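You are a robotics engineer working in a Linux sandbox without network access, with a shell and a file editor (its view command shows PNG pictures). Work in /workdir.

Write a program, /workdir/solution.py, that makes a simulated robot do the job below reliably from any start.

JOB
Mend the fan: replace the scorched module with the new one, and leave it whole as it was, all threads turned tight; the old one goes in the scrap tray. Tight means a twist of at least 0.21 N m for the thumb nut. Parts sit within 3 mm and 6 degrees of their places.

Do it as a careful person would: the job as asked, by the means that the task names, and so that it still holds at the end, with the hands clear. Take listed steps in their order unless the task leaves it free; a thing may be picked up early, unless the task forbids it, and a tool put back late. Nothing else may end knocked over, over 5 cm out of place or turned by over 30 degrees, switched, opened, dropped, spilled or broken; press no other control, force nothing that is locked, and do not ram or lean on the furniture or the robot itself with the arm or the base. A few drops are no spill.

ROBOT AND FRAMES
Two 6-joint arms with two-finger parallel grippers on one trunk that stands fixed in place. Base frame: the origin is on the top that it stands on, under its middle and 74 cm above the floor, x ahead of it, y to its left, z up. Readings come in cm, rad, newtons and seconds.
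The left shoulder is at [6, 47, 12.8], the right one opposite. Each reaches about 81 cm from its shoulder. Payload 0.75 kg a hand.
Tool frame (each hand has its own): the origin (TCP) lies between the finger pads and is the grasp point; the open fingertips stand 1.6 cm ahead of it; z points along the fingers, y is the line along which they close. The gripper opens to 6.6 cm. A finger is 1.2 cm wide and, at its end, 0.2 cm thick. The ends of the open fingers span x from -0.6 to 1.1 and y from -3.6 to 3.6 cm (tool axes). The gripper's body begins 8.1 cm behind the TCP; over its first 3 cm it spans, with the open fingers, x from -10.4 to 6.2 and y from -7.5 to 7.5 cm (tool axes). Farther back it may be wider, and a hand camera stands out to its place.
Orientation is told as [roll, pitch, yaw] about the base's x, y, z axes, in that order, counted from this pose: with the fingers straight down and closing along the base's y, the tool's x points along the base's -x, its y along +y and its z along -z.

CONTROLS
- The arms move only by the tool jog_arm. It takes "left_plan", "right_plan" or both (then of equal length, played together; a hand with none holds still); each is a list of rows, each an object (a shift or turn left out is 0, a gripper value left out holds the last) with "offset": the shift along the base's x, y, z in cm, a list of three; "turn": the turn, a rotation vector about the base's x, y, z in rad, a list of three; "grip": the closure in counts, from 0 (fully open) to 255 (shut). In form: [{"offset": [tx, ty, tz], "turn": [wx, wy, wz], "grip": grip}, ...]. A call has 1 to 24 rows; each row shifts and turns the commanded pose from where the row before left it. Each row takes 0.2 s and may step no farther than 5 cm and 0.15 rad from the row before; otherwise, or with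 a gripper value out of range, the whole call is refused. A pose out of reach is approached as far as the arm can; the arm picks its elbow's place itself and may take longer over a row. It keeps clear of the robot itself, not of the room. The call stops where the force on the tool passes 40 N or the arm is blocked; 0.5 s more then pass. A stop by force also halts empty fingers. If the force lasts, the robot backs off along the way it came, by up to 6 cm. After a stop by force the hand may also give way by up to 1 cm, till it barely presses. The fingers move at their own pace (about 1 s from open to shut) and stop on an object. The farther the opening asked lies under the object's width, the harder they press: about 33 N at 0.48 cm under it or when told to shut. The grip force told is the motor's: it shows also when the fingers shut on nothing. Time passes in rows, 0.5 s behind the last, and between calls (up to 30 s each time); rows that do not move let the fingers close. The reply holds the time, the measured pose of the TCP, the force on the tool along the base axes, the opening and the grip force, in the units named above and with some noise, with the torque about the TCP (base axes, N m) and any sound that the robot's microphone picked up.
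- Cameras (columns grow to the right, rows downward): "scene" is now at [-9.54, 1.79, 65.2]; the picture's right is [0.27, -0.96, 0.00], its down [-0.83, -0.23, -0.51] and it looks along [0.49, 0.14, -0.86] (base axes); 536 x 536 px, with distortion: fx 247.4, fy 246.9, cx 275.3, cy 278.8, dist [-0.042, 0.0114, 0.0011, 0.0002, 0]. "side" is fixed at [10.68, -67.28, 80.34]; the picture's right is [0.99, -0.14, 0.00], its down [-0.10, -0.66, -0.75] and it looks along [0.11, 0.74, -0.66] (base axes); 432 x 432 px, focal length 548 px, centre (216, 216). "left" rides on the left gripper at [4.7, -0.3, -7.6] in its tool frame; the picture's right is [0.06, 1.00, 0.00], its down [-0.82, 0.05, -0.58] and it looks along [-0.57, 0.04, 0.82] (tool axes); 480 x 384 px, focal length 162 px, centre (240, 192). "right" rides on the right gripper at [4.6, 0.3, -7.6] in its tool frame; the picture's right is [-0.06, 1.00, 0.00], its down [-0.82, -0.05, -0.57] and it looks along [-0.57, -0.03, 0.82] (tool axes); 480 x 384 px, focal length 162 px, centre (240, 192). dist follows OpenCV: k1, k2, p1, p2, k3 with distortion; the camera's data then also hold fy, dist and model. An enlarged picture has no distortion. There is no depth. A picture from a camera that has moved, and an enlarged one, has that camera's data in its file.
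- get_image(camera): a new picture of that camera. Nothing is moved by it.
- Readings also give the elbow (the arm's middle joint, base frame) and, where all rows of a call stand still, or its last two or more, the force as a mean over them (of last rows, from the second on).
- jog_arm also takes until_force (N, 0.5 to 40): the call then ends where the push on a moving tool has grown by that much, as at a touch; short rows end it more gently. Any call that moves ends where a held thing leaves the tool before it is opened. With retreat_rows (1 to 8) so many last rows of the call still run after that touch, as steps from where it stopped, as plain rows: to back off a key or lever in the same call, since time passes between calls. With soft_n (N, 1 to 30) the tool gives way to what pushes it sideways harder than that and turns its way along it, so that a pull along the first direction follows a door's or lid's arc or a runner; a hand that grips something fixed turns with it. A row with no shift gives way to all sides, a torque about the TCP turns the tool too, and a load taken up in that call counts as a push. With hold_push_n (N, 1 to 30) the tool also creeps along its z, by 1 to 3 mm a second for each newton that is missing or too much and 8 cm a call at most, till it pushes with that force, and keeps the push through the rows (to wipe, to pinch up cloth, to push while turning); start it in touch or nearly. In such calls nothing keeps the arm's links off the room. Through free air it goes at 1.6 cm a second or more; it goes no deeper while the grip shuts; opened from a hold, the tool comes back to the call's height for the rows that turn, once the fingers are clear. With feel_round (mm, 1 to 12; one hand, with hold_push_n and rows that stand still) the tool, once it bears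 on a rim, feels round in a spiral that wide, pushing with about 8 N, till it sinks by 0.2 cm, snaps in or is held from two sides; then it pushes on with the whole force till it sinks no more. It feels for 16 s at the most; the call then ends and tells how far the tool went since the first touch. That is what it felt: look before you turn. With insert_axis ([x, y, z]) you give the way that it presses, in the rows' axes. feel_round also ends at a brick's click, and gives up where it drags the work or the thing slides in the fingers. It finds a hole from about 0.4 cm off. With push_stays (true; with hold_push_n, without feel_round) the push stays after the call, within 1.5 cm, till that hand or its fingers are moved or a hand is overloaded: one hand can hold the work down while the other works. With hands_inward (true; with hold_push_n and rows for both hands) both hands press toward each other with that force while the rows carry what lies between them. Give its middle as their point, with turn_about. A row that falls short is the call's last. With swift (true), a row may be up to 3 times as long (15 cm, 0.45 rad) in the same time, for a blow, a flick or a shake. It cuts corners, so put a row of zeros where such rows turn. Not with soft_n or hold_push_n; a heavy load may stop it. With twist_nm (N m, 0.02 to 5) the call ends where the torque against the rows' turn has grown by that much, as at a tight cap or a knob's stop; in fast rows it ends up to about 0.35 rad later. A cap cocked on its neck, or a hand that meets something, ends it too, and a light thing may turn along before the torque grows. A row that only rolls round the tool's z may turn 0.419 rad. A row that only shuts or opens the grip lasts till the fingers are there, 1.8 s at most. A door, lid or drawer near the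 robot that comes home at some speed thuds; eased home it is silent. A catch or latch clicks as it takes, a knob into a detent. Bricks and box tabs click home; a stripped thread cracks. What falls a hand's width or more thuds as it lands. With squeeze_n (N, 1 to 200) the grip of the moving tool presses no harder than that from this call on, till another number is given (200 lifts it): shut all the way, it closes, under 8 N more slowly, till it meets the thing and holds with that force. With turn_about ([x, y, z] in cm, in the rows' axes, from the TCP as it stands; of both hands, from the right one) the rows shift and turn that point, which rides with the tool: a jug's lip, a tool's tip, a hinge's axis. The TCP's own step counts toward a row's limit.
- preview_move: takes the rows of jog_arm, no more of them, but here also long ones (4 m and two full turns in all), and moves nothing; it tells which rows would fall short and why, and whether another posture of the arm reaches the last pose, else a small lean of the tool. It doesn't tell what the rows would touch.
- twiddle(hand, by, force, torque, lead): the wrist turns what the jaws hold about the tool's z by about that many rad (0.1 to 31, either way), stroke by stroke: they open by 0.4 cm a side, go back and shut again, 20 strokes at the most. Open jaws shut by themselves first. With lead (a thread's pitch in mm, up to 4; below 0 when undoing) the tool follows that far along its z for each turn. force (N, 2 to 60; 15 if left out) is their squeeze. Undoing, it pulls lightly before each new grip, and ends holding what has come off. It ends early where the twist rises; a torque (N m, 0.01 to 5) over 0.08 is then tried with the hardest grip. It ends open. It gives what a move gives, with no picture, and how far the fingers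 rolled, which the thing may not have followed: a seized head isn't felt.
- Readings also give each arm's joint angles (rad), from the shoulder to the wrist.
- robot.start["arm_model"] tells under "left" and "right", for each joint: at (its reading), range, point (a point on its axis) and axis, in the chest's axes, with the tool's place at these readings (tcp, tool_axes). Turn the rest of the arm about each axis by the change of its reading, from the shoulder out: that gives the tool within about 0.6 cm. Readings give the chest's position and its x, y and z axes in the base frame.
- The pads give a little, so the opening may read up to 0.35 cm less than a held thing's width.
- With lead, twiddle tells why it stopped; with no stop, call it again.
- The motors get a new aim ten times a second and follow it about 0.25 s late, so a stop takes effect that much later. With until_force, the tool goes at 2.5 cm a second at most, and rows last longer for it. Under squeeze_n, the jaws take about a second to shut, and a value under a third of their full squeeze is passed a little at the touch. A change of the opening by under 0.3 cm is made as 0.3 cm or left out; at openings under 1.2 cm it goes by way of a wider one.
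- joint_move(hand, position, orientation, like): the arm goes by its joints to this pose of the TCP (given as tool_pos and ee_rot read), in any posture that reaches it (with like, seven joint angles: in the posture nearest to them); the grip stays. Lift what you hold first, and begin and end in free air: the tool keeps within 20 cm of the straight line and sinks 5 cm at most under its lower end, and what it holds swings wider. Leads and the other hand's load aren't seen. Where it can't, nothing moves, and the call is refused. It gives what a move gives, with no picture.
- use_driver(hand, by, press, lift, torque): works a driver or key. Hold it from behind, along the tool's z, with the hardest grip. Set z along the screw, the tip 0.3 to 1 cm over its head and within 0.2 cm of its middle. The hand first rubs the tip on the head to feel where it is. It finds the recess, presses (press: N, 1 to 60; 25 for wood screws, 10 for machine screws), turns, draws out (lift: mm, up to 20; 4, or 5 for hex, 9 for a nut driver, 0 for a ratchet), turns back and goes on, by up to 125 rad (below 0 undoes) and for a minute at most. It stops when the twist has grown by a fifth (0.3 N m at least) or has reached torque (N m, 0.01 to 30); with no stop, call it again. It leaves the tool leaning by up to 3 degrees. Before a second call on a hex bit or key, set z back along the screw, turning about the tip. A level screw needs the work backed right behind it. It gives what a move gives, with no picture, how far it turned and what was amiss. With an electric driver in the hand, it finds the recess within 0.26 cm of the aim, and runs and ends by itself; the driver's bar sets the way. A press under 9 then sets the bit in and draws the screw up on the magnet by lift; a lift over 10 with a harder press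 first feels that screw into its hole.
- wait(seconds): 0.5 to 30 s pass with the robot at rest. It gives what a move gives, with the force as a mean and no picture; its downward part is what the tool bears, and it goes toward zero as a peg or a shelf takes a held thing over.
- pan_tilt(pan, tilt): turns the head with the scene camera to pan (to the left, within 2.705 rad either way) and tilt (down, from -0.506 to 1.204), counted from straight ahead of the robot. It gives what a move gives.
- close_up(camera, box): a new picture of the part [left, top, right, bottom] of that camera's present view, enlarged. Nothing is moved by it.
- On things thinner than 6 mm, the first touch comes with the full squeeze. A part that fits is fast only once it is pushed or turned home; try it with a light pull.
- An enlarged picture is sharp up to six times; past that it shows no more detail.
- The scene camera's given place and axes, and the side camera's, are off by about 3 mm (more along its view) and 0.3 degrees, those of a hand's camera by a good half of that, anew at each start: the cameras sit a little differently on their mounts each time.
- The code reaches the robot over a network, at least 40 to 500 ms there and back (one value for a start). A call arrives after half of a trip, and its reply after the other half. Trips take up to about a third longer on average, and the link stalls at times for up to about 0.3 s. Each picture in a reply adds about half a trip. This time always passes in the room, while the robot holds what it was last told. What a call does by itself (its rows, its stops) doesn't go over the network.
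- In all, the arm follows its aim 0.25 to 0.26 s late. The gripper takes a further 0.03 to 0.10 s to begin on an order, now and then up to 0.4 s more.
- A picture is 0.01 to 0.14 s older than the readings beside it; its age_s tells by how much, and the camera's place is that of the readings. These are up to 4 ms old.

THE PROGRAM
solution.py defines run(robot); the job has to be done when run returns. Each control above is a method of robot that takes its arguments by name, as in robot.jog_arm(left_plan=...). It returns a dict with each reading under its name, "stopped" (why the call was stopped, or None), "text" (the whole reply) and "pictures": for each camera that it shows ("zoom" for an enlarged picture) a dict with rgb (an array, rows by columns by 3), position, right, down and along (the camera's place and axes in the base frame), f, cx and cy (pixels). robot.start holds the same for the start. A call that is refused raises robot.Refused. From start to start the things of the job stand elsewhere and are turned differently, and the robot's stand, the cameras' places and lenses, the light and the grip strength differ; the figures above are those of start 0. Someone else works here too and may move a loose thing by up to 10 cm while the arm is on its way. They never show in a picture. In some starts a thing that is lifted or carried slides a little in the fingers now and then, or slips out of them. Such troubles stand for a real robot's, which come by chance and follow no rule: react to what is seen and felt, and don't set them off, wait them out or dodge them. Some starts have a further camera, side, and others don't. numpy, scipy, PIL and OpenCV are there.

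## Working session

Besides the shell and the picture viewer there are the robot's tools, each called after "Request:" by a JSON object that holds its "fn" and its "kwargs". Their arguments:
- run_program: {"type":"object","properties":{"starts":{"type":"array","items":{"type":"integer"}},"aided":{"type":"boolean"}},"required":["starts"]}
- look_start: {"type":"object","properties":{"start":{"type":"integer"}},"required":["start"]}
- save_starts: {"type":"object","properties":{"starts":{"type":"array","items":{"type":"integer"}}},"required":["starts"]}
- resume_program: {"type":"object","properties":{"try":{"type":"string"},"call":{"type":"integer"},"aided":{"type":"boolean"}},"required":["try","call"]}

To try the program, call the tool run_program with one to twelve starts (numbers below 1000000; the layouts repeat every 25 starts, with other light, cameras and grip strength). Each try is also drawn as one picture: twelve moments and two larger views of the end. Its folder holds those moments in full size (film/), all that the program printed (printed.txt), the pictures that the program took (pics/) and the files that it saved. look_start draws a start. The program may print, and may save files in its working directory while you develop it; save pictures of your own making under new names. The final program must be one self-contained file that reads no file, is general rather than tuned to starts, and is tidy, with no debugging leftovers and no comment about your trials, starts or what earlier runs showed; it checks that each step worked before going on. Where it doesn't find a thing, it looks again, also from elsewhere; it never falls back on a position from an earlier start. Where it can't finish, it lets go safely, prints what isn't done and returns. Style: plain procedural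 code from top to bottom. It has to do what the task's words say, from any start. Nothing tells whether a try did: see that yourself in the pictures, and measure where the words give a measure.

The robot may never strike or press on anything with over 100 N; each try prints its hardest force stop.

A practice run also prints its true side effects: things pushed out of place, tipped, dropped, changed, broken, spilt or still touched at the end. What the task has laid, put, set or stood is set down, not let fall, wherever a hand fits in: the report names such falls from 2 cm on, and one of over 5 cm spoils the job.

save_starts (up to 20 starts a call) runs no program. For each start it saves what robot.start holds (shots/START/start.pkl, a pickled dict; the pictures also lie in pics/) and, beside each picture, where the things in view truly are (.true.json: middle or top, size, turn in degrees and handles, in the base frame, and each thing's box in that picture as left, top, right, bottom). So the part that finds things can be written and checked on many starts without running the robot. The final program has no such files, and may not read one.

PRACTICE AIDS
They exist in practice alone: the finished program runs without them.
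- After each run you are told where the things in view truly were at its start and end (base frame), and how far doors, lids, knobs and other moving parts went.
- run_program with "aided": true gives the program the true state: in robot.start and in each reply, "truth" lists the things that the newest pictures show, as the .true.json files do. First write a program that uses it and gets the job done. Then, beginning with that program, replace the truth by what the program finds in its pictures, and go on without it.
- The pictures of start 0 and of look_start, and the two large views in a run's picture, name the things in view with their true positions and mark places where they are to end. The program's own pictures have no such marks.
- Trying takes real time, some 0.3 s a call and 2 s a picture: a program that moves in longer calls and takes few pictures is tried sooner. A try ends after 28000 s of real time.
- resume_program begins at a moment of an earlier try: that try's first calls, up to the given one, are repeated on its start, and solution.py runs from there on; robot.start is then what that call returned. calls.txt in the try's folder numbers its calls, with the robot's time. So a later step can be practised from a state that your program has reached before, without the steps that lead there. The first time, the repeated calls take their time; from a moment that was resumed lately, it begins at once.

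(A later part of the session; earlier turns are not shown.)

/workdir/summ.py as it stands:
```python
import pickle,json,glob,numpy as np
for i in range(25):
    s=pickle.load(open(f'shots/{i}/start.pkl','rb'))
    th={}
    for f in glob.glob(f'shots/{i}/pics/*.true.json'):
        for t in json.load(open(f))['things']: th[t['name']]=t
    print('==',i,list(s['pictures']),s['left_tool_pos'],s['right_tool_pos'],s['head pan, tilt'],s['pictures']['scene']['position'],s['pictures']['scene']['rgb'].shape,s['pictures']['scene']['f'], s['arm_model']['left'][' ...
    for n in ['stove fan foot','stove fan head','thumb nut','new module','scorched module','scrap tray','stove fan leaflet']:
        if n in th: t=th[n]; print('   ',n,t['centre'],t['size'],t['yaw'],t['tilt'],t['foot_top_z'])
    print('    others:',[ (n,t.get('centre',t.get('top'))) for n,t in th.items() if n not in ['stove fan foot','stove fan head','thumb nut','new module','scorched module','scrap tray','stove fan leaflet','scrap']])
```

```bash
cd /workdir; python3 summ.py; cat tile.py; ls runs; ls runs/011_start0 runs/011_start0/pics | head -120
```

```text
== 0 ['scene', 'right', 'left', 'side'] [30.77, 38.74, 33.11] [29.33, -41.1, 32.51] [0.271, 1.042] [-9.54  1.79 65.2 ] (536, 536, 3) 247.4 [6.0, 47.0, -4.8] [6.0, -47.0, -4.8]
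    stove fan foot [30.6, 17.6, 6.1] [12.4, 8.4, 12.2] -104.0 0 [0.0, 12.2]
    stove fan head [28.9, 18.0, 9.0] [15.2, 7.9, 4.5] -104.0 0 [6.8, 11.3]
    thumb nut [30.6, 17.6, 12.0] [3.0, 3.0, 1.6] -104.0 0 [11.2, 12.8]
    new module [13.4, 6.2, 1.7] [4.4, 4.4, 0.6] -118.0 0 [1.4, 2.0]
    scrap tray [13.3, 28.8, 1.1] [13.0, 10.0, 2.2] -146.0 0 [0.0, 2.2]
    stove fan leaflet [36.7, -8.6, 13.3] [42.0, 19.3, 26.5] -134.0 0 [0.0, 26.5]
    others: [('left curio cabinet left door', [50.7, -62.7, 26.0]), ('green swivel arm', [49.1, 42.1, 1.2]), ('blue swivel arm', [55.5, 48.4, 1.2]), ('tower knob', [48.7, 61.0, 1.2])]
== 1 ['scene', 'right', 'left', 'side'] [28.54, 30.64, 32.49] [29.32, -41.12, 32.45] [0.763, 1.026] [-11.08   4.69  65.3 ] (536, 536, 3) 268.6 [6.0, 47.0, -4.8] [6.0, -47.0, -4.8]
    stove fan foot [16.2, 19.7, 6.1] [12.4, 8.4, 12.2] -87.0 0 [0.0, 12.2]
    stove fan head [14.5, 19.6, 9.0] [15.2, 7.9, 4.5] -87.0 0 [6.8, 11.3]
    thumb nut [16.2, 19.7, 12.0] [3.0, 3.0, 1.6] -87.0 0 [11.2, 12.8]
    new module [7.0, 5.5, 1.7] [4.4, 4.4, 0.6] -121.0 0 [1.4, 2.0]
    scorched module [16.2, 19.7, 6.5] [4.4, 4.4, 0.6] -87.0 0 [6.2, 6.8]
    scrap tray [26.2, 32.9, 1.1] [13.0, 10.0, 2.2] -125.0 0 [0.0, 2.2]
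    stove fan leaflet [38.5, 0.3, 13.3] [42.0, 19.3, 26.5] -136.0 0 [0.0, 26.5]
    others: [('left curio cabinet left door', [50.7, -62.7, 26.0]), ('green swivel arm', [49.1, 42.1, 1.2])]
== 2 ['scene', 'right', 'left', 'side'] [33.08, 47.42, 28.83] [29.34, -41.12, 32.45] [0.342, 1.196] [-10.7    1.89  64.24] (536, 536, 3) 248.4 [6.0, 47.0, -4.8] [6.0, -47.0, -4.8]
    stove fan foot [22.1, 18.0, 6.1] [12.4, 8.4, 12.2] 157.0 0 [0.0, 12.2]
    stove fan head [22.8, 19.6, 9.0] [15.2, 7.9, 4.5] 157.0 0 [6.8, 11.3]
    thumb nut [22.1, 18.0, 12.0] [3.0, 3.0, 1.6] 157.0 0 [11.2, 12.8]
    new module [10.0, 7.8, 1.7] [4.4, 4.4, 0.6] -150.0 0 [1.4, 2.0]
    scrap tray [28.2, 35.2, 1.1] [13.0, 10.0, 2.2] -108.0 0 [0.0, 2.2]
    others: [('left curio cabinet left door', [50.7, -62.7, 26.0]), ('green swivel arm', [49.1, 42.1, 1.2]), ('tower knob', [48.7, 61.0, 1.2]), ('blue swivel arm', [55.5, 48.4, 1.2]), ('dog biscuit', [53.7, 65.1, 0.8])]
== 3 ['scene', 'right', 'left', 'side'] [28.66, 43.34, 32.73] [29.3, -41.07, 32.47] [0.707, 1.164] [-11.55   3.8   64.42] (536, 536, 3) 292.8 [6.0, 47.0, -4.8] [6.0, -47.0, -4.8]
    stove fan foot [10.1, 20.5, 6.1] [12.4, 8.4, 12.2] -145.0 0 [0.0, 12.2]
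    stove fan head [9.1, 21.9, 9.0] [15.2, 7.9, 4.5] -145.0 0 [6.8, 11.3]
    thumb nut [10.1, 20.5, 12.0] [3.0, 3.0, 1.6] -145.0 0 [11.2, 12.8]
    new module [5.9, 7.3, 1.7] [4.4, 4.4, 0.6] -119.0 0 [1.4, 2.0]
    scrap tray [23.2, 34.3, 1.1] [13.0, 10.0, 2.2] -117.0 0 [0.0, 2.2]
    others: [('left curio cabinet left door', [50.7, -62.7, 26.0]), ('green swivel arm', [49.1, 42.1, 1.2]), ('tower knob', [48.7, 61.0, 1.2]), ('blue swivel arm', [55.5, 48.4, 1.2])]
== 4 ['scene', 'right', 'left', 'side'] [26.33, 11.93, 29.59] [31.75, -15.34, 25.57] [0.243, 0.934] [-8.85  1.77 65.95] (536, 536, 3) 264.2 [6.0, 47.0, -4.8] [6.0, -47.0, -4.8]
    stove fan foot [32.8, 0.0, 6.1] [12.4, 8.4, 12.2] -140.0 0 [0.0, 12.2]
    stove fan head [31.7, 1.3, 9.0] [15.2, 7.9, 4.5] -140.0 0 [6.8, 11.3]
    thumb nut [32.8, 0.0, 12.0] [3.0, 3.0, 1.6] -140.0 0 [11.2, 12.8]
    new module [32.2, -13.6, 1.7] [4.4, 4.4, 0.6] -92.0 0 [1.4, 2.0]
    scorched module [32.8, 0.0, 6.5] [4.4, 4.4, 0.6] -140.0 0 [6.2, 6.8]
    scrap tray [28.5, 23.5, 1.1] [13.0, 10.0, 2.2] -83.0 0 [0.0, 2.2]
    stove fan leaflet [60.5, 13.9, 13.3] [42.0, 19.3, 26.5] -92.0 0 [0.0, 26.5]
    others: [('module rest', [32.2, -13.6, 0.7]), ('green swivel arm', [35.0, 44.5, 1.2])]
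== 5 ['scene', 'right', 'left', 'side'] [33.31, 48.32, 25.69] [29.32, -41.05, 32.48] [0.482, 1.096] [-10.36   2.96  64.76] (536, 536, 3) 300.2 [6.0, 47.0, -4.8] [6.0, -47.0, -4.8]
    stove fan foot [18.0, 7.6, 6.1] [12.4, 8.4, 12.2] -136.0 0 [0.0, 12.2]
    stove fan head [16.8, 8.9, 9.0] [15.2, 7.9, 4.5] -136.0 0 [6.8, 11.3]
    thumb nut [18.0, 7.6, 12.0] [3.0, 3.0, 1.6] -136.0 0 [11.2, 12.8]
    new module [5.6, 8.8, 1.7] [4.4, 4.4, 0.6] -150.0 0 [1.4, 2.0]
    scorched module [18.0, 7.6, 6.5] [4.4, 4.4, 0.6] -136.0 0 [6.2, 6.8]
    scrap tray [11.7, 27.8, 1.1] [13.0, 10.0, 2.2] -163.0 0 [0.0, 2.2]
    others: [('tower knob', [41.6, 54.0, 1.2]), ('green swivel arm', [42.1, 35.0, 1.2]), ('blue swivel arm', [48.4, 41.4, 1.2]), ('dog biscuit', [46.6, 58.1, 0.8]), ('left curio cabinet left door', [43.6, -69.8, 26.0]), ('treat tower board', [64.0, 56.2, 6.4])]
== 6 ['scene', 'right', 'left', 'side'] [36.77, 38.42, 30.62] [29.32, -41.07, 32.48] [0.559, 1.178] [-11.12   3.05  64.34] (536, 536, 3) 263.4 [6.0, 47.0, -4.8] [6.0, -47.0, -4.8]
    stove fan foot [28.4, 11.3, 6.1] [12.4, 8.4, 12.2] -118.0 0 [0.0, 12.2]
    stove fan head [26.9, 12.1, 9.0] [15.2, 7.9, 4.5] -118.0 0 [6.8, 11.3]
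    thumb nut [28.4, 11.3, 12.0] [3.0, 3.0, 1.6] -118.0 0 [11.2, 12.8]
    new module [14.3, 11.0, 1.7] [4.4, 4.4, 0.6] -147.0 0 [1.4, 2.0]
    scorched module [28.4, 11.3, 6.5] [4.4, 4.4, 0.6] -118.0 0 [6.2, 6.8]
    scrap tray [29.9, 35.4, 1.1] [13.0, 10.0, 2.2] -106.0 0 [0.0, 2.2]
    stove fan leaflet [42.8, -0.8, 13.3] [42.0, 19.3, 26.5] -136.0 0 [0.0, 26.5]
    others: [('left curio cabinet left door', [50.7, -62.7, 26.0]), ('green swivel arm', [49.1, 42.1, 1.2]), ('blue swivel arm', [55.5, 48.4, 1.2]), ('tower knob', [48.7, 61.0, 1.2]), ('dog biscuit', [53.7, 65.1, 0.8])]
== 7 ['scene', 'right', 'left', 'side'] [31.49, 35.45, 25.64] [29.33, -41.16, 32.46] [0.251, 1.199] [-10.58   1.39  64.22] (536, 536, 3) 287.5 [6.0, 47.0, -4.8] [6.0, -47.0, -4.8]
    stove fan foot [22.8, 7.6, 6.1] [12.4, 8.4, 12.2] -165.0 0 [0.0, 12.2]
    stove fan head [22.4, 9.3, 9.0] [15.2, 7.9, 4.5] -165.0 0 [6.8, 11.3]
    thumb nut [22.8, 7.6, 12.0] [3.0, 3.0, 1.6] -165.0 0 [11.2, 12.8]
    new module [9.3, 12.3, 1.7] [4.4, 4.4, 0.6] -145.0 0 [1.4, 2.0]
    scrap tray [26.3, 35.7, 1.1] [13.0, 10.0, 2.2] -137.0 0 [0.0, 2.2]
    stove fan leaflet [38.4, -4.9, 13.3] [42.0, 19.3, 26.5] -134.0 0 [0.0, 26.5]
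    others: [('green swivel arm', [49.1, 42.1, 1.2]), ('left curio cabinet left door', [50.7, -62.7, 26.0]), ('blue swivel arm', [55.5, 48.4, 1.2]), ('model car', [55.5, -52.7, 9.0]), ('tower knob', [48.7, 61.0, 1.2]), ('module rest', [9.3, 12.3, 0.7]), ('dog biscuit', [53.7, 65.1, 0.8])]
== 8 ['scene', 'right', 'left', 'side'] [37.36, 43.1, 31.28] [29.31, -41.16, 32.45] [0.269, 1.117] [-10.03   1.65  64.7 ] (536, 536, 3) 227.0 [6.0, 47.0, -4.8] [6.0, -47.0, -4.8]
    stove fan foot [22.6, 15.4, 6.1] [12.4, 8.4, 12.2] -132.0 0 [0.0, 12.2]
    stove fan head [21.3, 16.6, 9.0] [15.2, 7.9, 4.5] -132.0 0 [6.8, 11.3]
    thumb nut [22.6, 15.4, 12.0] [3.0, 3.0, 1.6] -132.0 0 [11.2, 12.8]
    new module [5.6, 10.9, 1.7] [4.4, 4.4, 0.6] -144.0 0 [1.4, 2.0]
    scrap tray [36.4, 27.6, 1.1] [13.0, 10.0, 2.2] -174.0 0 [0.0, 2.2]
    stove fan leaflet [24.1, -9.0, 13.3] [42.0, 19.3, 26.5] -136.0 0 [0.0, 26.5]
    others: [('left curio cabinet left door', [50.7, -62.7, 26.0]), ('green swivel arm', [49.1, 42.1, 1.2]), ('blue swivel arm', [55.5, 48.4, 1.2]), ('tower knob', [48.7, 61.0, 1.2]), ('dog biscuit', [53.7, 65.1, 0.8])]
== 9 ['scene', 'right', 'left', 'side'] [35.95, 45.51, 25.65] [29.35, -41.17, 32.46] [0.496, 1.0] [-9.86  3.31 65.48] (536, 536, 3) 276.3 [6.0, 47.0, -4.8] [6.0, -47.0, -4.8]
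    stove fan foot [25.6, 9.6, 6.1] [12.4, 8.4, 12.2] -148.0 0 [0.0, 12.2]
    stove fan head [24.7, 11.1, 9.0] [15.2, 7.9, 4.5] -148.0 0 [6.8, 11.3]
    thumb nut [25.6, 9.6, 12.0] [3.0, 3.0, 1.6] -148.0 0 [11.2, 12.8]
    new module [7.6, 11.1, 1.7] [4.4, 4.4, 0.6] -158.0 0 [1.4, 2.0]
    scrap tray [20.3, 28.9, 1.1] [13.0, 10.0, 2.2] -118.0 0 [0.0, 2.2]
    stove fan leaflet [36.3, -7.8, 13.3] [42.0, 19.3, 26.5] -133.0 0 [0.0, 26.5]
    others: [('green swivel arm', [49.1, 42.1, 1.2]), ('left curio cabinet left door', [50.7, -62.7, 26.0]), ('blue swivel arm', [55.5, 48.4, 1.2]), ('tower knob', [48.7, 61.0, 1.2]), ('dog biscuit', [53.7, 65.1, 0.8])]
== 10 ['scene', 'right', 'left', 'side'] [31.74, 35.07, 25.7] [29.3, -41.09, 32.46] [0.349, 1.152] [-10.41   2.04  64.49] (536, 536, 3) 282.6 [6.0, 47.0, -4.8] [6.0, -47.0, -4.8]
    stove fan foot [23.8, 13.4, 6.1] [12.4, 8.4, 12.2] -144.0 0 [0.0, 12.2]
    stove fan head [22.8, 14.8, 9.0] [15.2, 7.9, 4.5] -144.0 0 [6.8, 11.3]
    thumb nut [23.8, 13.4, 12.0] [3.0, 3.0, 1.6] -144.0 0 [11.2, 12.8]
    new module [1.1, 11.6, 1.7] [4.4, 4.4, 0.6] -144.0 0 [1.4, 2.0]
    scorched module [23.8, 13.4, 6.5] [4.4, 4.4, 0.6] -144.0 0 [6.2, 6.8]
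    scrap tray [10.9, 23.4, 1.1] [13.0, 10.0, 2.2] 71.0 0 [0.0, 2.2]
    stove fan leaflet [38.3, -0.2, 13.3] [42.0, 19.3, 26.5] -128.0 0 [0.0, 26.5]
    others: [('green swivel arm', [49.1, 42.1, 1.2]), ('left curio cabinet left door', [50.7, -62.7, 26.0]), ('blue swivel arm', [55.5, 48.4, 1.2]), ('tower knob', [48.7, 61.0, 1.2]), ('dog biscuit', [53.7, 65.1, 0.8])]
== 11 ['scene', 'right', 'left', 'side'] [26.47, 32.48, 34.78] [29.34, -41.14, 32.46] [0.714, 1.028] [-10.87   4.45  65.28] (536, 536, 3) 296.4 [6.0, 47.0, -4.8] [6.0, -47.0, -4.8]
    stove fan foot [10.9, 28.7, 6.1] [12.4, 8.4, 12.2] 174.0 0 [0.0, 12.2]
    stove fan head [11.1, 30.4, 9.0] [15.2, 7.9, 4.5] 174.0 0 [6.8, 11.3]
    thumb nut [10.9, 28.7, 12.0] [3.0, 3.0, 1.6] 174.0 0 [11.2, 12.8]
    new module [1.2, 17.2, 1.7] [4.4, 4.4, 0.6] -155.0 0 [1.4, 2.0]
    scorched module [10.9, 28.7, 6.5] [4.4, 4.4, 0.6] 174.0 0 [6.2, 6.8]
    scrap tray [29.6, 17.4, 1.1] [13.0, 10.0, 2.2] 169.0 0 [0.0, 2.2]
    others: [('left curio cabinet left door', [50.7, -62.7, 26.0]), ('green swivel arm', [49.1, 42.1, 1.2])]
== 12 ['scene', 'right', 'left', 'side'] [26.62, 32.33, 35.37] [29.29, -41.07, 32.52] [0.63, 1.145] [-11.15   3.53  64.54] (536, 536, 3) 263.2 [6.0, 47.0, -4.8] [6.0, -47.0, -4.8]
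    stove fan foot [27.7, 14.7, 6.1] [12.4, 8.4, 12.2] -88.0 0 [0.0, 12.2]
    stove fan head [26.0, 14.7, 9.0] [15.2, 7.9, 4.5] -88.0 0 [6.8, 11.3]
    thumb nut [27.7, 14.7, 12.0] [3.0, 3.0, 1.6] -88.0 0 [11.2, 12.8]
    new module [10.2, 6.2, 1.7] [4.4, 4.4, 0.6] -131.0 0 [1.4, 2.0]
    scrap tray [12.1, 28.2, 1.1] [13.0, 10.0, 2.2] -165.0 0 [0.0, 2.2]
    stove fan leaflet [39.4, -1.4, 13.3] [42.0, 19.3, 26.5] -134.0 0 [0.0, 26.5]
    others: [('left curio cabinet left door', [50.7, -62.7, 26.0]), ('green swivel arm', [49.1, 42.1, 1.2])]
== 13 ['scene', 'right', 'left', 'side'] [36.79, 47.46, 28.5] [29.31, -41.05, 32.48] [0.374, 0.953] [-9.25  2.65 65.81] (536, 536, 3) 234.9 [6.0, 47.0, -4.8] [6.0, -47.0, -4.8]
    stove fan foot [28.3, 15.4, 6.1] [12.4, 8.4, 12.2] -117.0 0 [0.0, 12.2]
    stove fan head [26.7, 16.2, 9.0] [15.2, 7.9, 4.5] -117.0 0 [6.8, 11.3]
    thumb nut [28.3, 15.4, 12.0] [3.0, 3.0, 1.6] -117.0 0 [11.2, 12.8]
    new module [11.2, 7.4, 1.7] [4.4, 4.4, 0.6] -117.0 0 [1.4, 2.0]
    scorched module [28.3, 15.4, 6.5] [4.4, 4.4, 0.6] -117.0 0 [6.2, 6.8]
    scrap tray [15.4, 27.3, 1.1] [13.0, 10.0, 2.2] 92.0 0 [0.0, 2.2]
    stove fan leaflet [33.3, -10.0, 13.3] [42.0, 19.3, 26.5] -134.0 0 [0.0, 26.5]
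    others: [('green swivel arm', [49.1, 42.1, 1.2]), ('left curio cabinet left door', [50.7, -62.7, 26.0]), ('tower knob', [48.7, 61.0, 1.2]), ('blue swivel arm', [55.5, 48.4, 1.2]), ('dog biscuit', [53.7, 65.1, 0.8]), ('model car', [55.5, -52.7, 9.0])]
== 14 ['scene', 'right', 'left', 'side'] [28.35, 34.06, 30.13] [29.32, -41.13, 32.48] [0.37, 1.045] [-9.77  2.41 65.18] (536, 536, 3) 281.4 [6.0, 47.0, -4.8] [6.0, -47.0, -4.8]
    stove fan foot [19.8, 16.3, 6.1] [12.4, 8.4, 12.2] -107.0 0 [0.0, 12.2]
    stove fan head [18.1, 16.8, 9.0] [15.2, 7.9, 4.5] -107.0 0 [6.8, 11.3]
    thumb nut [19.8, 16.3, 12.0] [3.0, 3.0, 1.6] -107.0 0 [11.2, 12.8]
    new module [7.2, 6.9, 1.7] [4.4, 4.4, 0.6] -125.0 0 [1.4, 2.0]
    scrap tray [25.1, 35.0, 1.1] [13.0, 10.0, 2.2] -158.0 0 [0.0, 2.2]
    stove fan leaflet [29.6, -5.9, 13.3] [42.0, 19.3, 26.5] -146.0 0 [0.0, 26.5]
    others: [('left curio cabinet left door', [50.7, -62.7, 26.0]), ('green swivel arm', [49.1, 42.1, 1.2]), ('blue swivel arm', [55.5, 48.4, 1.2]), ('tower knob', [48.7, 61.0, 1.2])]
== 15 ['scene', 'right', 'left', 'side'] [28.44, 30.78, 33.47] [29.32, -41.13, 32.49] [0.234, 1.098] [-9.84  1.47 64.83] (536, 536, 3) 274.8 [6.0, 47.0, -4.8] [6.0, -47.0, -4.8]
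    stove fan foot [23.4, 9.4, 6.1] [12.4, 8.4, 12.2] 174.0 0 [0.0, 12.2]
    stove fan head [23.6, 11.2, 9.0] [15.2, 7.9, 4.5] 174.0 0 [6.8, 11.3]
    thumb nut [23.4, 9.4, 12.0] [3.0, 3.0, 1.6] 174.0 0 [11.2, 12.8]
    new module [8.9, 4.3, 1.7] [4.4, 4.4, 0.6] -168.0 0 [1.4, 2.0]
    scorched module [23.4, 9.4, 6.5] [4.4, 4.4, 0.6] 174.0 0 [6.2, 6.8]
    scrap tray [23.1, 33.1, 1.1] [13.0, 10.0, 2.2] -132.0 0 [0.0, 2.2]
    stove fan leaflet [33.2, -9.4, 13.3] [42.0, 19.3, 26.5] -139.0 0 [0.0, 26.5]
    others: [('left curio cabinet left door', [50.7, -62.7, 26.0]), ('green swivel arm', [49.1, 42.1, 1.2])]
== 16 ['scene', 'right', 'left', 'side'] [24.41, 38.08, 33.87] [29.33, -41.16, 32.47] [0.628, 1.07] [-10.73   3.83  65.01] (536, 536, 3) 284.7 [6.0, 47.0, -4.8] [6.0, -47.0, -4.8]
    stove fan foot [11.0, 24.0, 6.1] [12.4, 8.4, 12.2] -165.0 0 [0.0, 12.2]
    stove fan head [10.5, 25.7, 9.0] [15.2, 7.9, 4.5] -165.0 0 [6.8, 11.3]
    thumb nut [11.0, 24.0, 12.0] [3.0, 3.0, 1.6] -165.0 0 [11.2, 12.8]
    new module [0.0, 13.7, 1.7] [4.4, 4.4, 0.6] -135.0 0 [1.4, 2.0]
    scrap tray [33.7, 25.9, 1.1] [13.0, 10.0, 2.2] -161.0 0 [0.0, 2.2]
    stove fan leaflet [21.2, -6.9, 13.3] [42.0, 19.3, 26.5] -137.0 0 [0.0, 26.5]
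    others: [('left curio cabinet left door', [50.7, -62.7, 26.0]), ('green swivel arm', [49.1, 42.1, 1.2])]
== 17 ['scene', 'right', 'left', 'side'] [30.95, 47.25, 35.55] [29.34, -41.16, 32.5] [0.518, 1.002] [-9.96  3.45 65.47] (536, 536, 3) 263.7 [6.0, 47.0, -4.8] [6.0, -47.0, -4.8]
    stove fan foot [23.1, 8.9, 6.1] [12.4, 8.4, 12.2] -136.0 0 [0.0, 12.2]
    stove fan head [21.8, 10.2, 9.0] [15.2, 7.9, 4.5] -136.0 0 [6.8, 11.3]
    thumb nut [23.1, 8.9, 12.0] [3.0, 3.0, 1.6] -136.0 0 [11.2, 12.8]
    new module [6.0, 12.2, 1.7] [4.4, 4.4, 0.6] -157.0 0 [1.4, 2.0]
    scrap tray [25.3, 36.8, 1.1] [13.0, 10.0, 2.2] -111.0 0 [0.0, 2.2]
    stove fan leaflet [29.9, -10.6, 13.3] [42.0, 19.3, 26.5] -133.0 0 [0.0, 26.5]
    others: [('left curio cabinet left door', [50.7, -62.7, 26.0]), ('green swivel arm', [49.1, 42.1, 1.2]), ('tower knob', [48.7, 61.0, 1.2]), ('blue swivel arm', [55.5, 48.4, 1.2])]
== 18 ['scene', 'right', 'left', 'side'] [36.46, 44.38, 32.15] [29.36, -41.14, 32.48] [0.534, 0.929] [-9.63  3.77 66.  ] (536, 536, 3) 225.3 [6.0, 47.0, -4.8] [6.0, -47.0, -4.8]
    stove fan foot [25.1, 9.1, 6.1] [12.4, 8.4, 12.2] -132.0 0 [0.0, 12.2]
    stove fan head [23.8, 10.3, 9.0] [15.2, 7.9, 4.5] -132.0 0 [6.8, 11.3]
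    thumb nut [25.1, 9.1, 12.0] [3.0, 3.0, 1.6] -132.0 0 [11.2, 12.8]
    new module [9.9, 9.2, 1.7] [4.4, 4.4, 0.6] -130.0 0 [1.4, 2.0]
    scrap tray [18.4, 23.9, 1.1] [13.0, 10.0, 2.2] 130.0 0 [0.0, 2.2]
    stove fan leaflet [38.2, -6.1, 13.3] [42.0, 19.3, 26.5] -134.0 0 [0.0, 26.5]
    others: [('left curio cabinet left door', [50.7, -62.7, 26.0]), ('green swivel arm', [49.1, 42.1, 1.2]), ('blue swivel arm', [55.5, 48.4, 1.2]), ('tower knob', [48.7, 61.0, 1.2]), ('dog biscuit', [53.7, 65.1, 0.8])]
== 19 ['scene', 'right', 'left', 'side'] [31.89, 40.05, 33.09] [29.33, -41.16, 32.5] [0.386, 0.981] [-9.43  2.67 65.62] (536, 536, 3) 277.8 [6.0, 47.0, -4.8] [6.0, -47.0, -4.8]
    stove fan foot [22.5, 3.8, 6.1] [12.4, 8.4, 12.2] -157.0 0 [0.0, 12.2]
    stove fan head [21.8, 5.4, 9.0] [15.2, 7.9, 4.5] -157.0 0 [6.8, 11.3]
    thumb nut [22.5, 3.8, 12.0] [3.0, 3.0, 1.6] -157.0 0 [11.2, 12.8]
    new module [9.8, 7.3, 1.7] [4.4, 4.4, 0.6] -132.0 0 [1.4, 2.0]
    scrap tray [13.0, 30.3, 1.1] [13.0, 10.0, 2.2] -157.0 0 [0.0, 2.2]
    others: [('left curio cabinet left door', [50.7, -62.7, 26.0]), ('green swivel arm', [49.1, 42.1, 1.2]), ('blue swivel arm', [55.5, 48.4, 1.2]), ('tower knob', [48.7, 61.0, 1.2])]
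== 20 ['scene', 'right', 'left', 'side'] [31.38, 44.67, 25.7] [29.36, -41.12, 32.49] [0.405, 1.066] [-10.     2.58  65.02] (536, 536, 3) 226.9 [6.0, 47.0, -4.8] [6.0, -47.0, -4.8]
    stove fan foot [23.3, 12.7, 6.1] [12.4, 8.4, 12.2] -107.0 0 [0.0, 12.2]
    stove fan head [21.7, 13.2, 9.0] [15.2, 7.9, 4.5] -107.0 0 [6.8, 11.3]
    thumb nut [23.3, 12.7, 12.0] [3.0, 3.0, 1.6] -107.0 0 [11.2, 12.8]
    new module [4.8, 7.8, 1.7] [4.4, 4.4, 0.6] -138.0 0 [1.4, 2.0]
    scorched module [23.3, 12.7, 6.5] [4.4, 4.4, 0.6] -107.0 0 [6.2, 6.8]
    scrap tray [20.7, 32.3, 1.1] [13.0, 10.0, 2.2] -158.0 0 [0.0, 2.2]
    stove fan leaflet [27.9, -8.9, 13.3] [42.0, 19.3, 26.5] -135.0 0 [0.0, 26.5]
    others: [('green swivel arm', [49.1, 42.1, 1.2]), ('left curio cabinet left door', [50.7, -62.7, 26.0]), ('tower knob', [48.7, 61.0, 1.2]), ('blue swivel arm', [55.5, 48.4, 1.2]), ('dog biscuit', [53.7, 65.1, 0.8])]
== 21 ['scene', 'right', 'left', 'side'] [33.81, 37.99, 30.27] [29.34, -41.04, 32.5] [0.298, 1.201] [-10.66   1.64  64.22] (536, 536, 3) 248.0 [6.0, 47.0, -4.8] [6.0, -47.0, -4.8]
    stove fan foot [24.6, 9.7, 6.1] [12.4, 8.4, 12.2] -132.0 0 [0.0, 12.2]
    stove fan head [23.3, 10.9, 9.0] [15.2, 7.9, 4.5] -132.0 0 [6.8, 11.3]
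    thumb nut [24.6, 9.7, 12.0] [3.0, 3.0, 1.6] -132.0 0 [11.2, 12.8]
    new module [8.1, 9.4, 1.7] [4.4, 4.4, 0.6] -148.0 0 [1.4, 2.0]
    scorched module [24.6, 9.7, 6.5] [4.4, 4.4, 0.6] -132.0 0 [6.2, 6.8]
    scrap tray [18.2, 29.5, 1.1] [13.0, 10.0, 2.2] 44.0 0 [0.0, 2.2]
    stove fan leaflet [37.9, -6.8, 13.3] [42.0, 19.3, 26.5] -135.0 0 [0.0, 26.5]
    others: [('left curio cabinet left door', [50.7, -62.7, 26.0]), ('green swivel arm', [49.1, 42.1, 1.2]), ('blue swivel arm', [55.5, 48.4, 1.2]), ('tower knob', [48.7, 61.0, 1.2]), ('dog biscuit', [53.7, 65.1, 0.8])]
== 22 ['scene', 'right', 'left', 'side'] [28.81, 30.32, 32.61] [29.34, -41.15, 32.44] [0.576, 1.176] [-11.16   3.14  64.36] (536, 536, 3) 277.6 [6.0, 47.0, -4.8] [6.0, -47.0, -4.8]
    stove fan foot [13.5, 16.0, 6.1] [12.4, 8.4, 12.2] -137.0 0 [0.0, 12.2]
    stove fan head [12.3, 17.3, 9.0] [15.2, 7.9, 4.5] -137.0 0 [6.8, 11.3]
    thumb nut [13.5, 16.0, 12.0] [3.0, 3.0, 1.6] -137.0 0 [11.2, 12.8]
    new module [14.9, 0.4, 1.7] [4.4, 4.4, 0.6] -109.0 0 [1.4, 2.0]
    scrap tray [24.4, 39.4, 1.1] [13.0, 10.0, 2.2] -122.0 0 [0.0, 2.2]
    stove fan leaflet [28.7, -14.8, 13.3] [42.0, 19.3, 26.5] -135.0 0 [0.0, 26.5]
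    others: [('left curio cabinet left door', [50.7, -62.7, 26.0]), ('model car', [55.5, -52.7, 9.0]), ('green swivel arm', [49.1, 42.1, 1.2]), ('blue swivel arm', [55.5, 48.4, 1.2])]
== 23 ['scene', 'right', 'left', 'side'] [37.11, 39.31, 30.61] [29.36, -41.12, 32.5] [0.302, 1.201] [-10.66   1.66  64.21] (536, 536, 3) 224.4 [6.0, 47.0, -4.8] [6.0, -47.0, -4.8]
    stove fan foot [15.6, 20.1, 6.1] [12.4, 8.4, 12.2] -154.0 0 [0.0, 12.2]
    stove fan head [14.8, 21.7, 9.0] [15.2, 7.9, 4.5] -154.0 0 [6.8, 11.3]
    thumb nut [15.6, 20.1, 12.0] [3.0, 3.0, 1.6] -154.0 0 [11.2, 12.8]
    new module [11.1, 8.3, 1.7] [4.4, 4.4, 0.6] -111.0 0 [1.4, 2.0]
    scrap tray [30.0, 36.8, 1.1] [13.0, 10.0, 2.2] -144.0 0 [0.0, 2.2]
    stove fan leaflet [24.6, -5.5, 13.3] [42.0, 19.3, 26.5] -143.0 0 [0.0, 26.5]
    others: [('left curio cabinet left door', [50.7, -62.7, 26.0]), ('green swivel arm', [49.1, 42.1, 1.2]), ('blue swivel arm', [55.5, 48.4, 1.2]), ('tower knob', [48.7, 61.0, 1.2]), ('dog biscuit', [53.7, 65.1, 0.8])]
== 24 ['scene', 'right', 'left', 'side'] [32.76, 25.89, 25.59] [34.59, -6.63, 25.42] [0.393, 1.025] [-9.71  2.6  65.31] (536, 536, 3) 289.3 [6.0, 47.0, -4.8] [6.0, -47.0, -4.8]
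    stove fan foot [22.2, 2.1, 6.1] [12.4, 8.4, 12.2] -163.0 0 [0.0, 12.2]
    stove fan head [21.7, 3.8, 9.0] [15.2, 7.9, 4.5] -163.0 0 [6.8, 11.3]
    thumb nut [22.2, 2.1, 12.0] [3.0, 3.0, 1.6] -163.0 0 [11.2, 12.8]
    new module [10.0, 7.0, 1.7] [4.4, 4.4, 0.6] -138.0 0 [1.4, 2.0]
    scorched module [22.2, 2.1, 6.5] [4.4, 4.4, 0.6] -163.0 0 [6.2, 6.8]
    scrap tray [27.7, 25.9, 1.1] [13.0, 10.0, 2.2] -151.0 0 [0.0, 2.2]
    stove fan leaflet [38.3, -7.2, 13.3] [42.0, 19.3, 26.5] -135.0 0 [0.0, 26.5]
    others: [('green swivel arm', [49.1, 42.1, 1.2]), ('module rest', [10.0, 7.0, 0.7]), ('blue swivel arm', [55.5, 48.5, 1.2])]
import sys
from PIL import Image, ImageDraw
n=int(sys.argv[1]); fs=sys.argv[2:]
ims=[Image.open(f).convert('RGB') for f in fs]
w=max(i.width for i in ims);h=max(i.height for i in ims)
M=Image.new('RGB',(w*n,h*((len(ims)+n-1)//n)))
for k,i in enumerate(ims):
    ImageDraw.Draw(i).text((3,3),fs[k].split('/')[-1],fill=(255,0,255))
    M.paste(i,(k%n*w,k//n*h))
M.save('v/m.png')
003_start0
004_start0
005_start0
006_start0
006_start13
006_start9
007_start0
008_start0
009_start0
010_start0
011_start0
012_start0
013_start0
runs/011_start0:
calls.txt
film
film.png
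log.pkl
pics
printed.txt
solution.py

runs/011_start0/pics:
061_left.json
061_left.png
062_right.json
062_right.png
075_zoom.json
075_zoom.png
082_zoom.json
082_zoom.png
085_zoom.json
085_zoom.png
088_zoom.json
088_zoom.png
089_side.json
089_side.png
090_zoom.json
090_zoom.png
095_zoom.json
095_zoom.png
097_zoom.json
097_zoom.png
100_zoom.json
100_zoom.png
102_zoom.json
102_zoom.png
103_side.json
103_side.png
104_zoom.json
104_zoom.png
107_zoom.json
107_zoom.png
112_zoom.json
112_zoom.png
115_zoom.json
115_zoom.png
117_zoom.json
117_zoom.png
118_side.json
118_side.png
120_zoom.json
120_zoom.png
121_side.json
121_side.png
122_zoom.json
122_zoom.png
```

```bash
cd /workdir; python3 tile.py 4 runs/011_start0/pics/{075,082,085,088,090,095,097,100,102,104,107,112,115,117,120,122}_zoom.png; cp v/m.png v/a.png; python3 tile.py 4 shots/{0,1,2,3,4,10,11,24}/pics/*scene.png; cp v/m.png v/b.png; cat runs/011_start0/solution.py | tail -60
```

```text
    S['E']=(Q,t); p,R=pose(h)
    print('fit rot',np.round(np.degrees(Rot.from_matrix(Q).as_rotvec()),2),'tcp err',np.round(Q@p+t-p,2),'true tcp',np.round(Q@p+t,2),'z',np.round((Q@R)[:,2],3),'res %.2f'%np.median(np.abs(s.fun)))
def aim(robot,h,p,R,n=2,**k):
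    Q,t=S['E']; goto(robot,h,Q.T@(np.array(p)-t),Q.T@R,n,**k)
def tr(*names):
    for n in names or ('stove fan foot','stove fan head','thumb nut'):
        t=S['T'].get(n)
        if t: print('   ',n,t['centre'],t['yaw'],t['tilt'],t['foot_top_z'])
def extra(r):
    print('   >>',[l for l in r['text'].split('\n') if not l.startswith(('left_','right_','chest','head pan','t:'))])
def scene(robot,P,w=60,cam='scene'):
    c=robot.start['pictures'].get(cam) or robot.get_image(camera=cam)['pictures'][cam]
    u=proj(c,np.array(P,float))[0]
    return zoom(robot,cam,[u[0]-w,u[1]-w,u[0]+w,u[1]+w])
def q6(h): return S['r'][h+'_joint angles'][6]
def cmdz(robot,h):
    a=arm(robot.start['arm_model'][h],np.array(robot.start['chest position']))
    ax=fk(a,np.array(S['r'][h+'_joint angles'])[[0,1,3,4,5,6]])[2][3:,1]
    return Rot.from_rotvec(-.011*ax).apply(pose(h)[1][:,2])
def rollrows(z,ang):
    n=int(np.ceil(abs(ang)/.41)); return [{'turn':list(z*ang/n)} for _ in range(n)]
def count(w): return int(np.clip(255*(1-w/6.61),0,255))
def fine(robot,h,p,R,tol=.06,n=8):
    for i in range(n):
        p0,Rc=pose(h); e=np.array(p)-p0; w=Rot.from_matrix(R@Rc.T).as_rotvec()
        if np.hypot(*e[:2])<tol and abs(e[2])<.12 and np.linalg.norm(w)<.012:break
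        jog(robot,h,rows(e,w,step=1.5))
    print('fine',i,np.round(pose(h)[0]-p,2),np.round(w,3))
def fanbox(n,yaw): return np.array([[x,y,0] for x in(-6.2,6.2) for y in(-4.2,4.2)]+[[x,y,13] for x in(-2.5,2.5) for y in(-2.5,2.5)])@Rz(yaw).T+n
def run(robot):
    init(robot)
    h='left'
    n=np.array([30.67,17.8,0]); yaw=np.radians(-98)
    P=fanbox(n,yaw)
    Q=Rot.from_rotvec(np.radians([-2.3,2.75,.4])).as_matrix(); p=np.array([31.05,17.85,13.6]); t=p+[-.42,-.05,-.2]-Q@p
    def A(p,y,**k): fine(robot,h,Q.T@(np.array(p)-t),Q.T@down(y),**k)
    def G(p,y,**k): goto(robot,h,Q.T@(np.array(p)-t),Q.T@down(y),1,**k)
    def hand(tag,w=110):
        return zoom(robot,h,[240-w,150-w*.8,240+w,150+w*.8],tag)
    z=cmdz(robot,h)
    jog(robot,h,rollrows(z,q6(h)+.85)); A(n+[0,0,13.7],yaw)
    jog(robot,h,[{'grip':255}]+rows(np.array([0,0,2.]),np.zeros(3),step=.4),squeeze_n=20); show('lift',h)
    hand('nut up'); tr()
    G([22,31,17],yaw); G([22,31,3],yaw); 
    r=jog(robot,h,rows(np.array([0,0,-2.]),np.zeros(3),step=.2),until_force=4); show('touch',h); extra(r)
    jog(robot,h,[{'grip':0}]); jog(robot,h,[{'offset':[0,0,3]}]); hand('nut parked'); tr()
    G([22,31,17],yaw); G(n+[0,0,17],yaw); hand('no nut',70)
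    G(n+[0,0,17],yaw+np.pi/2); hand('no nut',70); scene(robot,n+[0,0,10],36,'side')
    y=yaw+np.pi/2
    A(n+[0,0,14],y); A(n+[0,0,10.8],y)
    jog(robot,h,[{'grip':255}],squeeze_n=200); show('grip',h); hand('head gripped'); tr()
    for i in range(3):
        jog(robot,h,rows(np.array([0,0,2.2]),np.zeros(3),step=.4)); show('lift',h); hand('head up'); tr()
    scene(robot,n+[0,0,10],45,'side')
    G([31,32,17.5],y); G([31,32,5],y); hand('head carried')
    r=jog(robot,h,rows(np.array([0,0,-2.]),np.zeros(3),step=.2),until_force=6); show('touch',h); extra(r); tr()
    jog(robot,h,[{'grip':0}]); jog(robot,h,[{'offset':[0,0,3]}]*2); hand('head parked'); tr()
    G([31,32,18],y); G(n+[0,0,17],y); hand('no head',60);G(n+[0,0,17],yaw); hand('no head',60)
    scene(robot,n+[0,0,7],36,'side'); scene(robot,[31,32,2],45,'side')
    dump()
```

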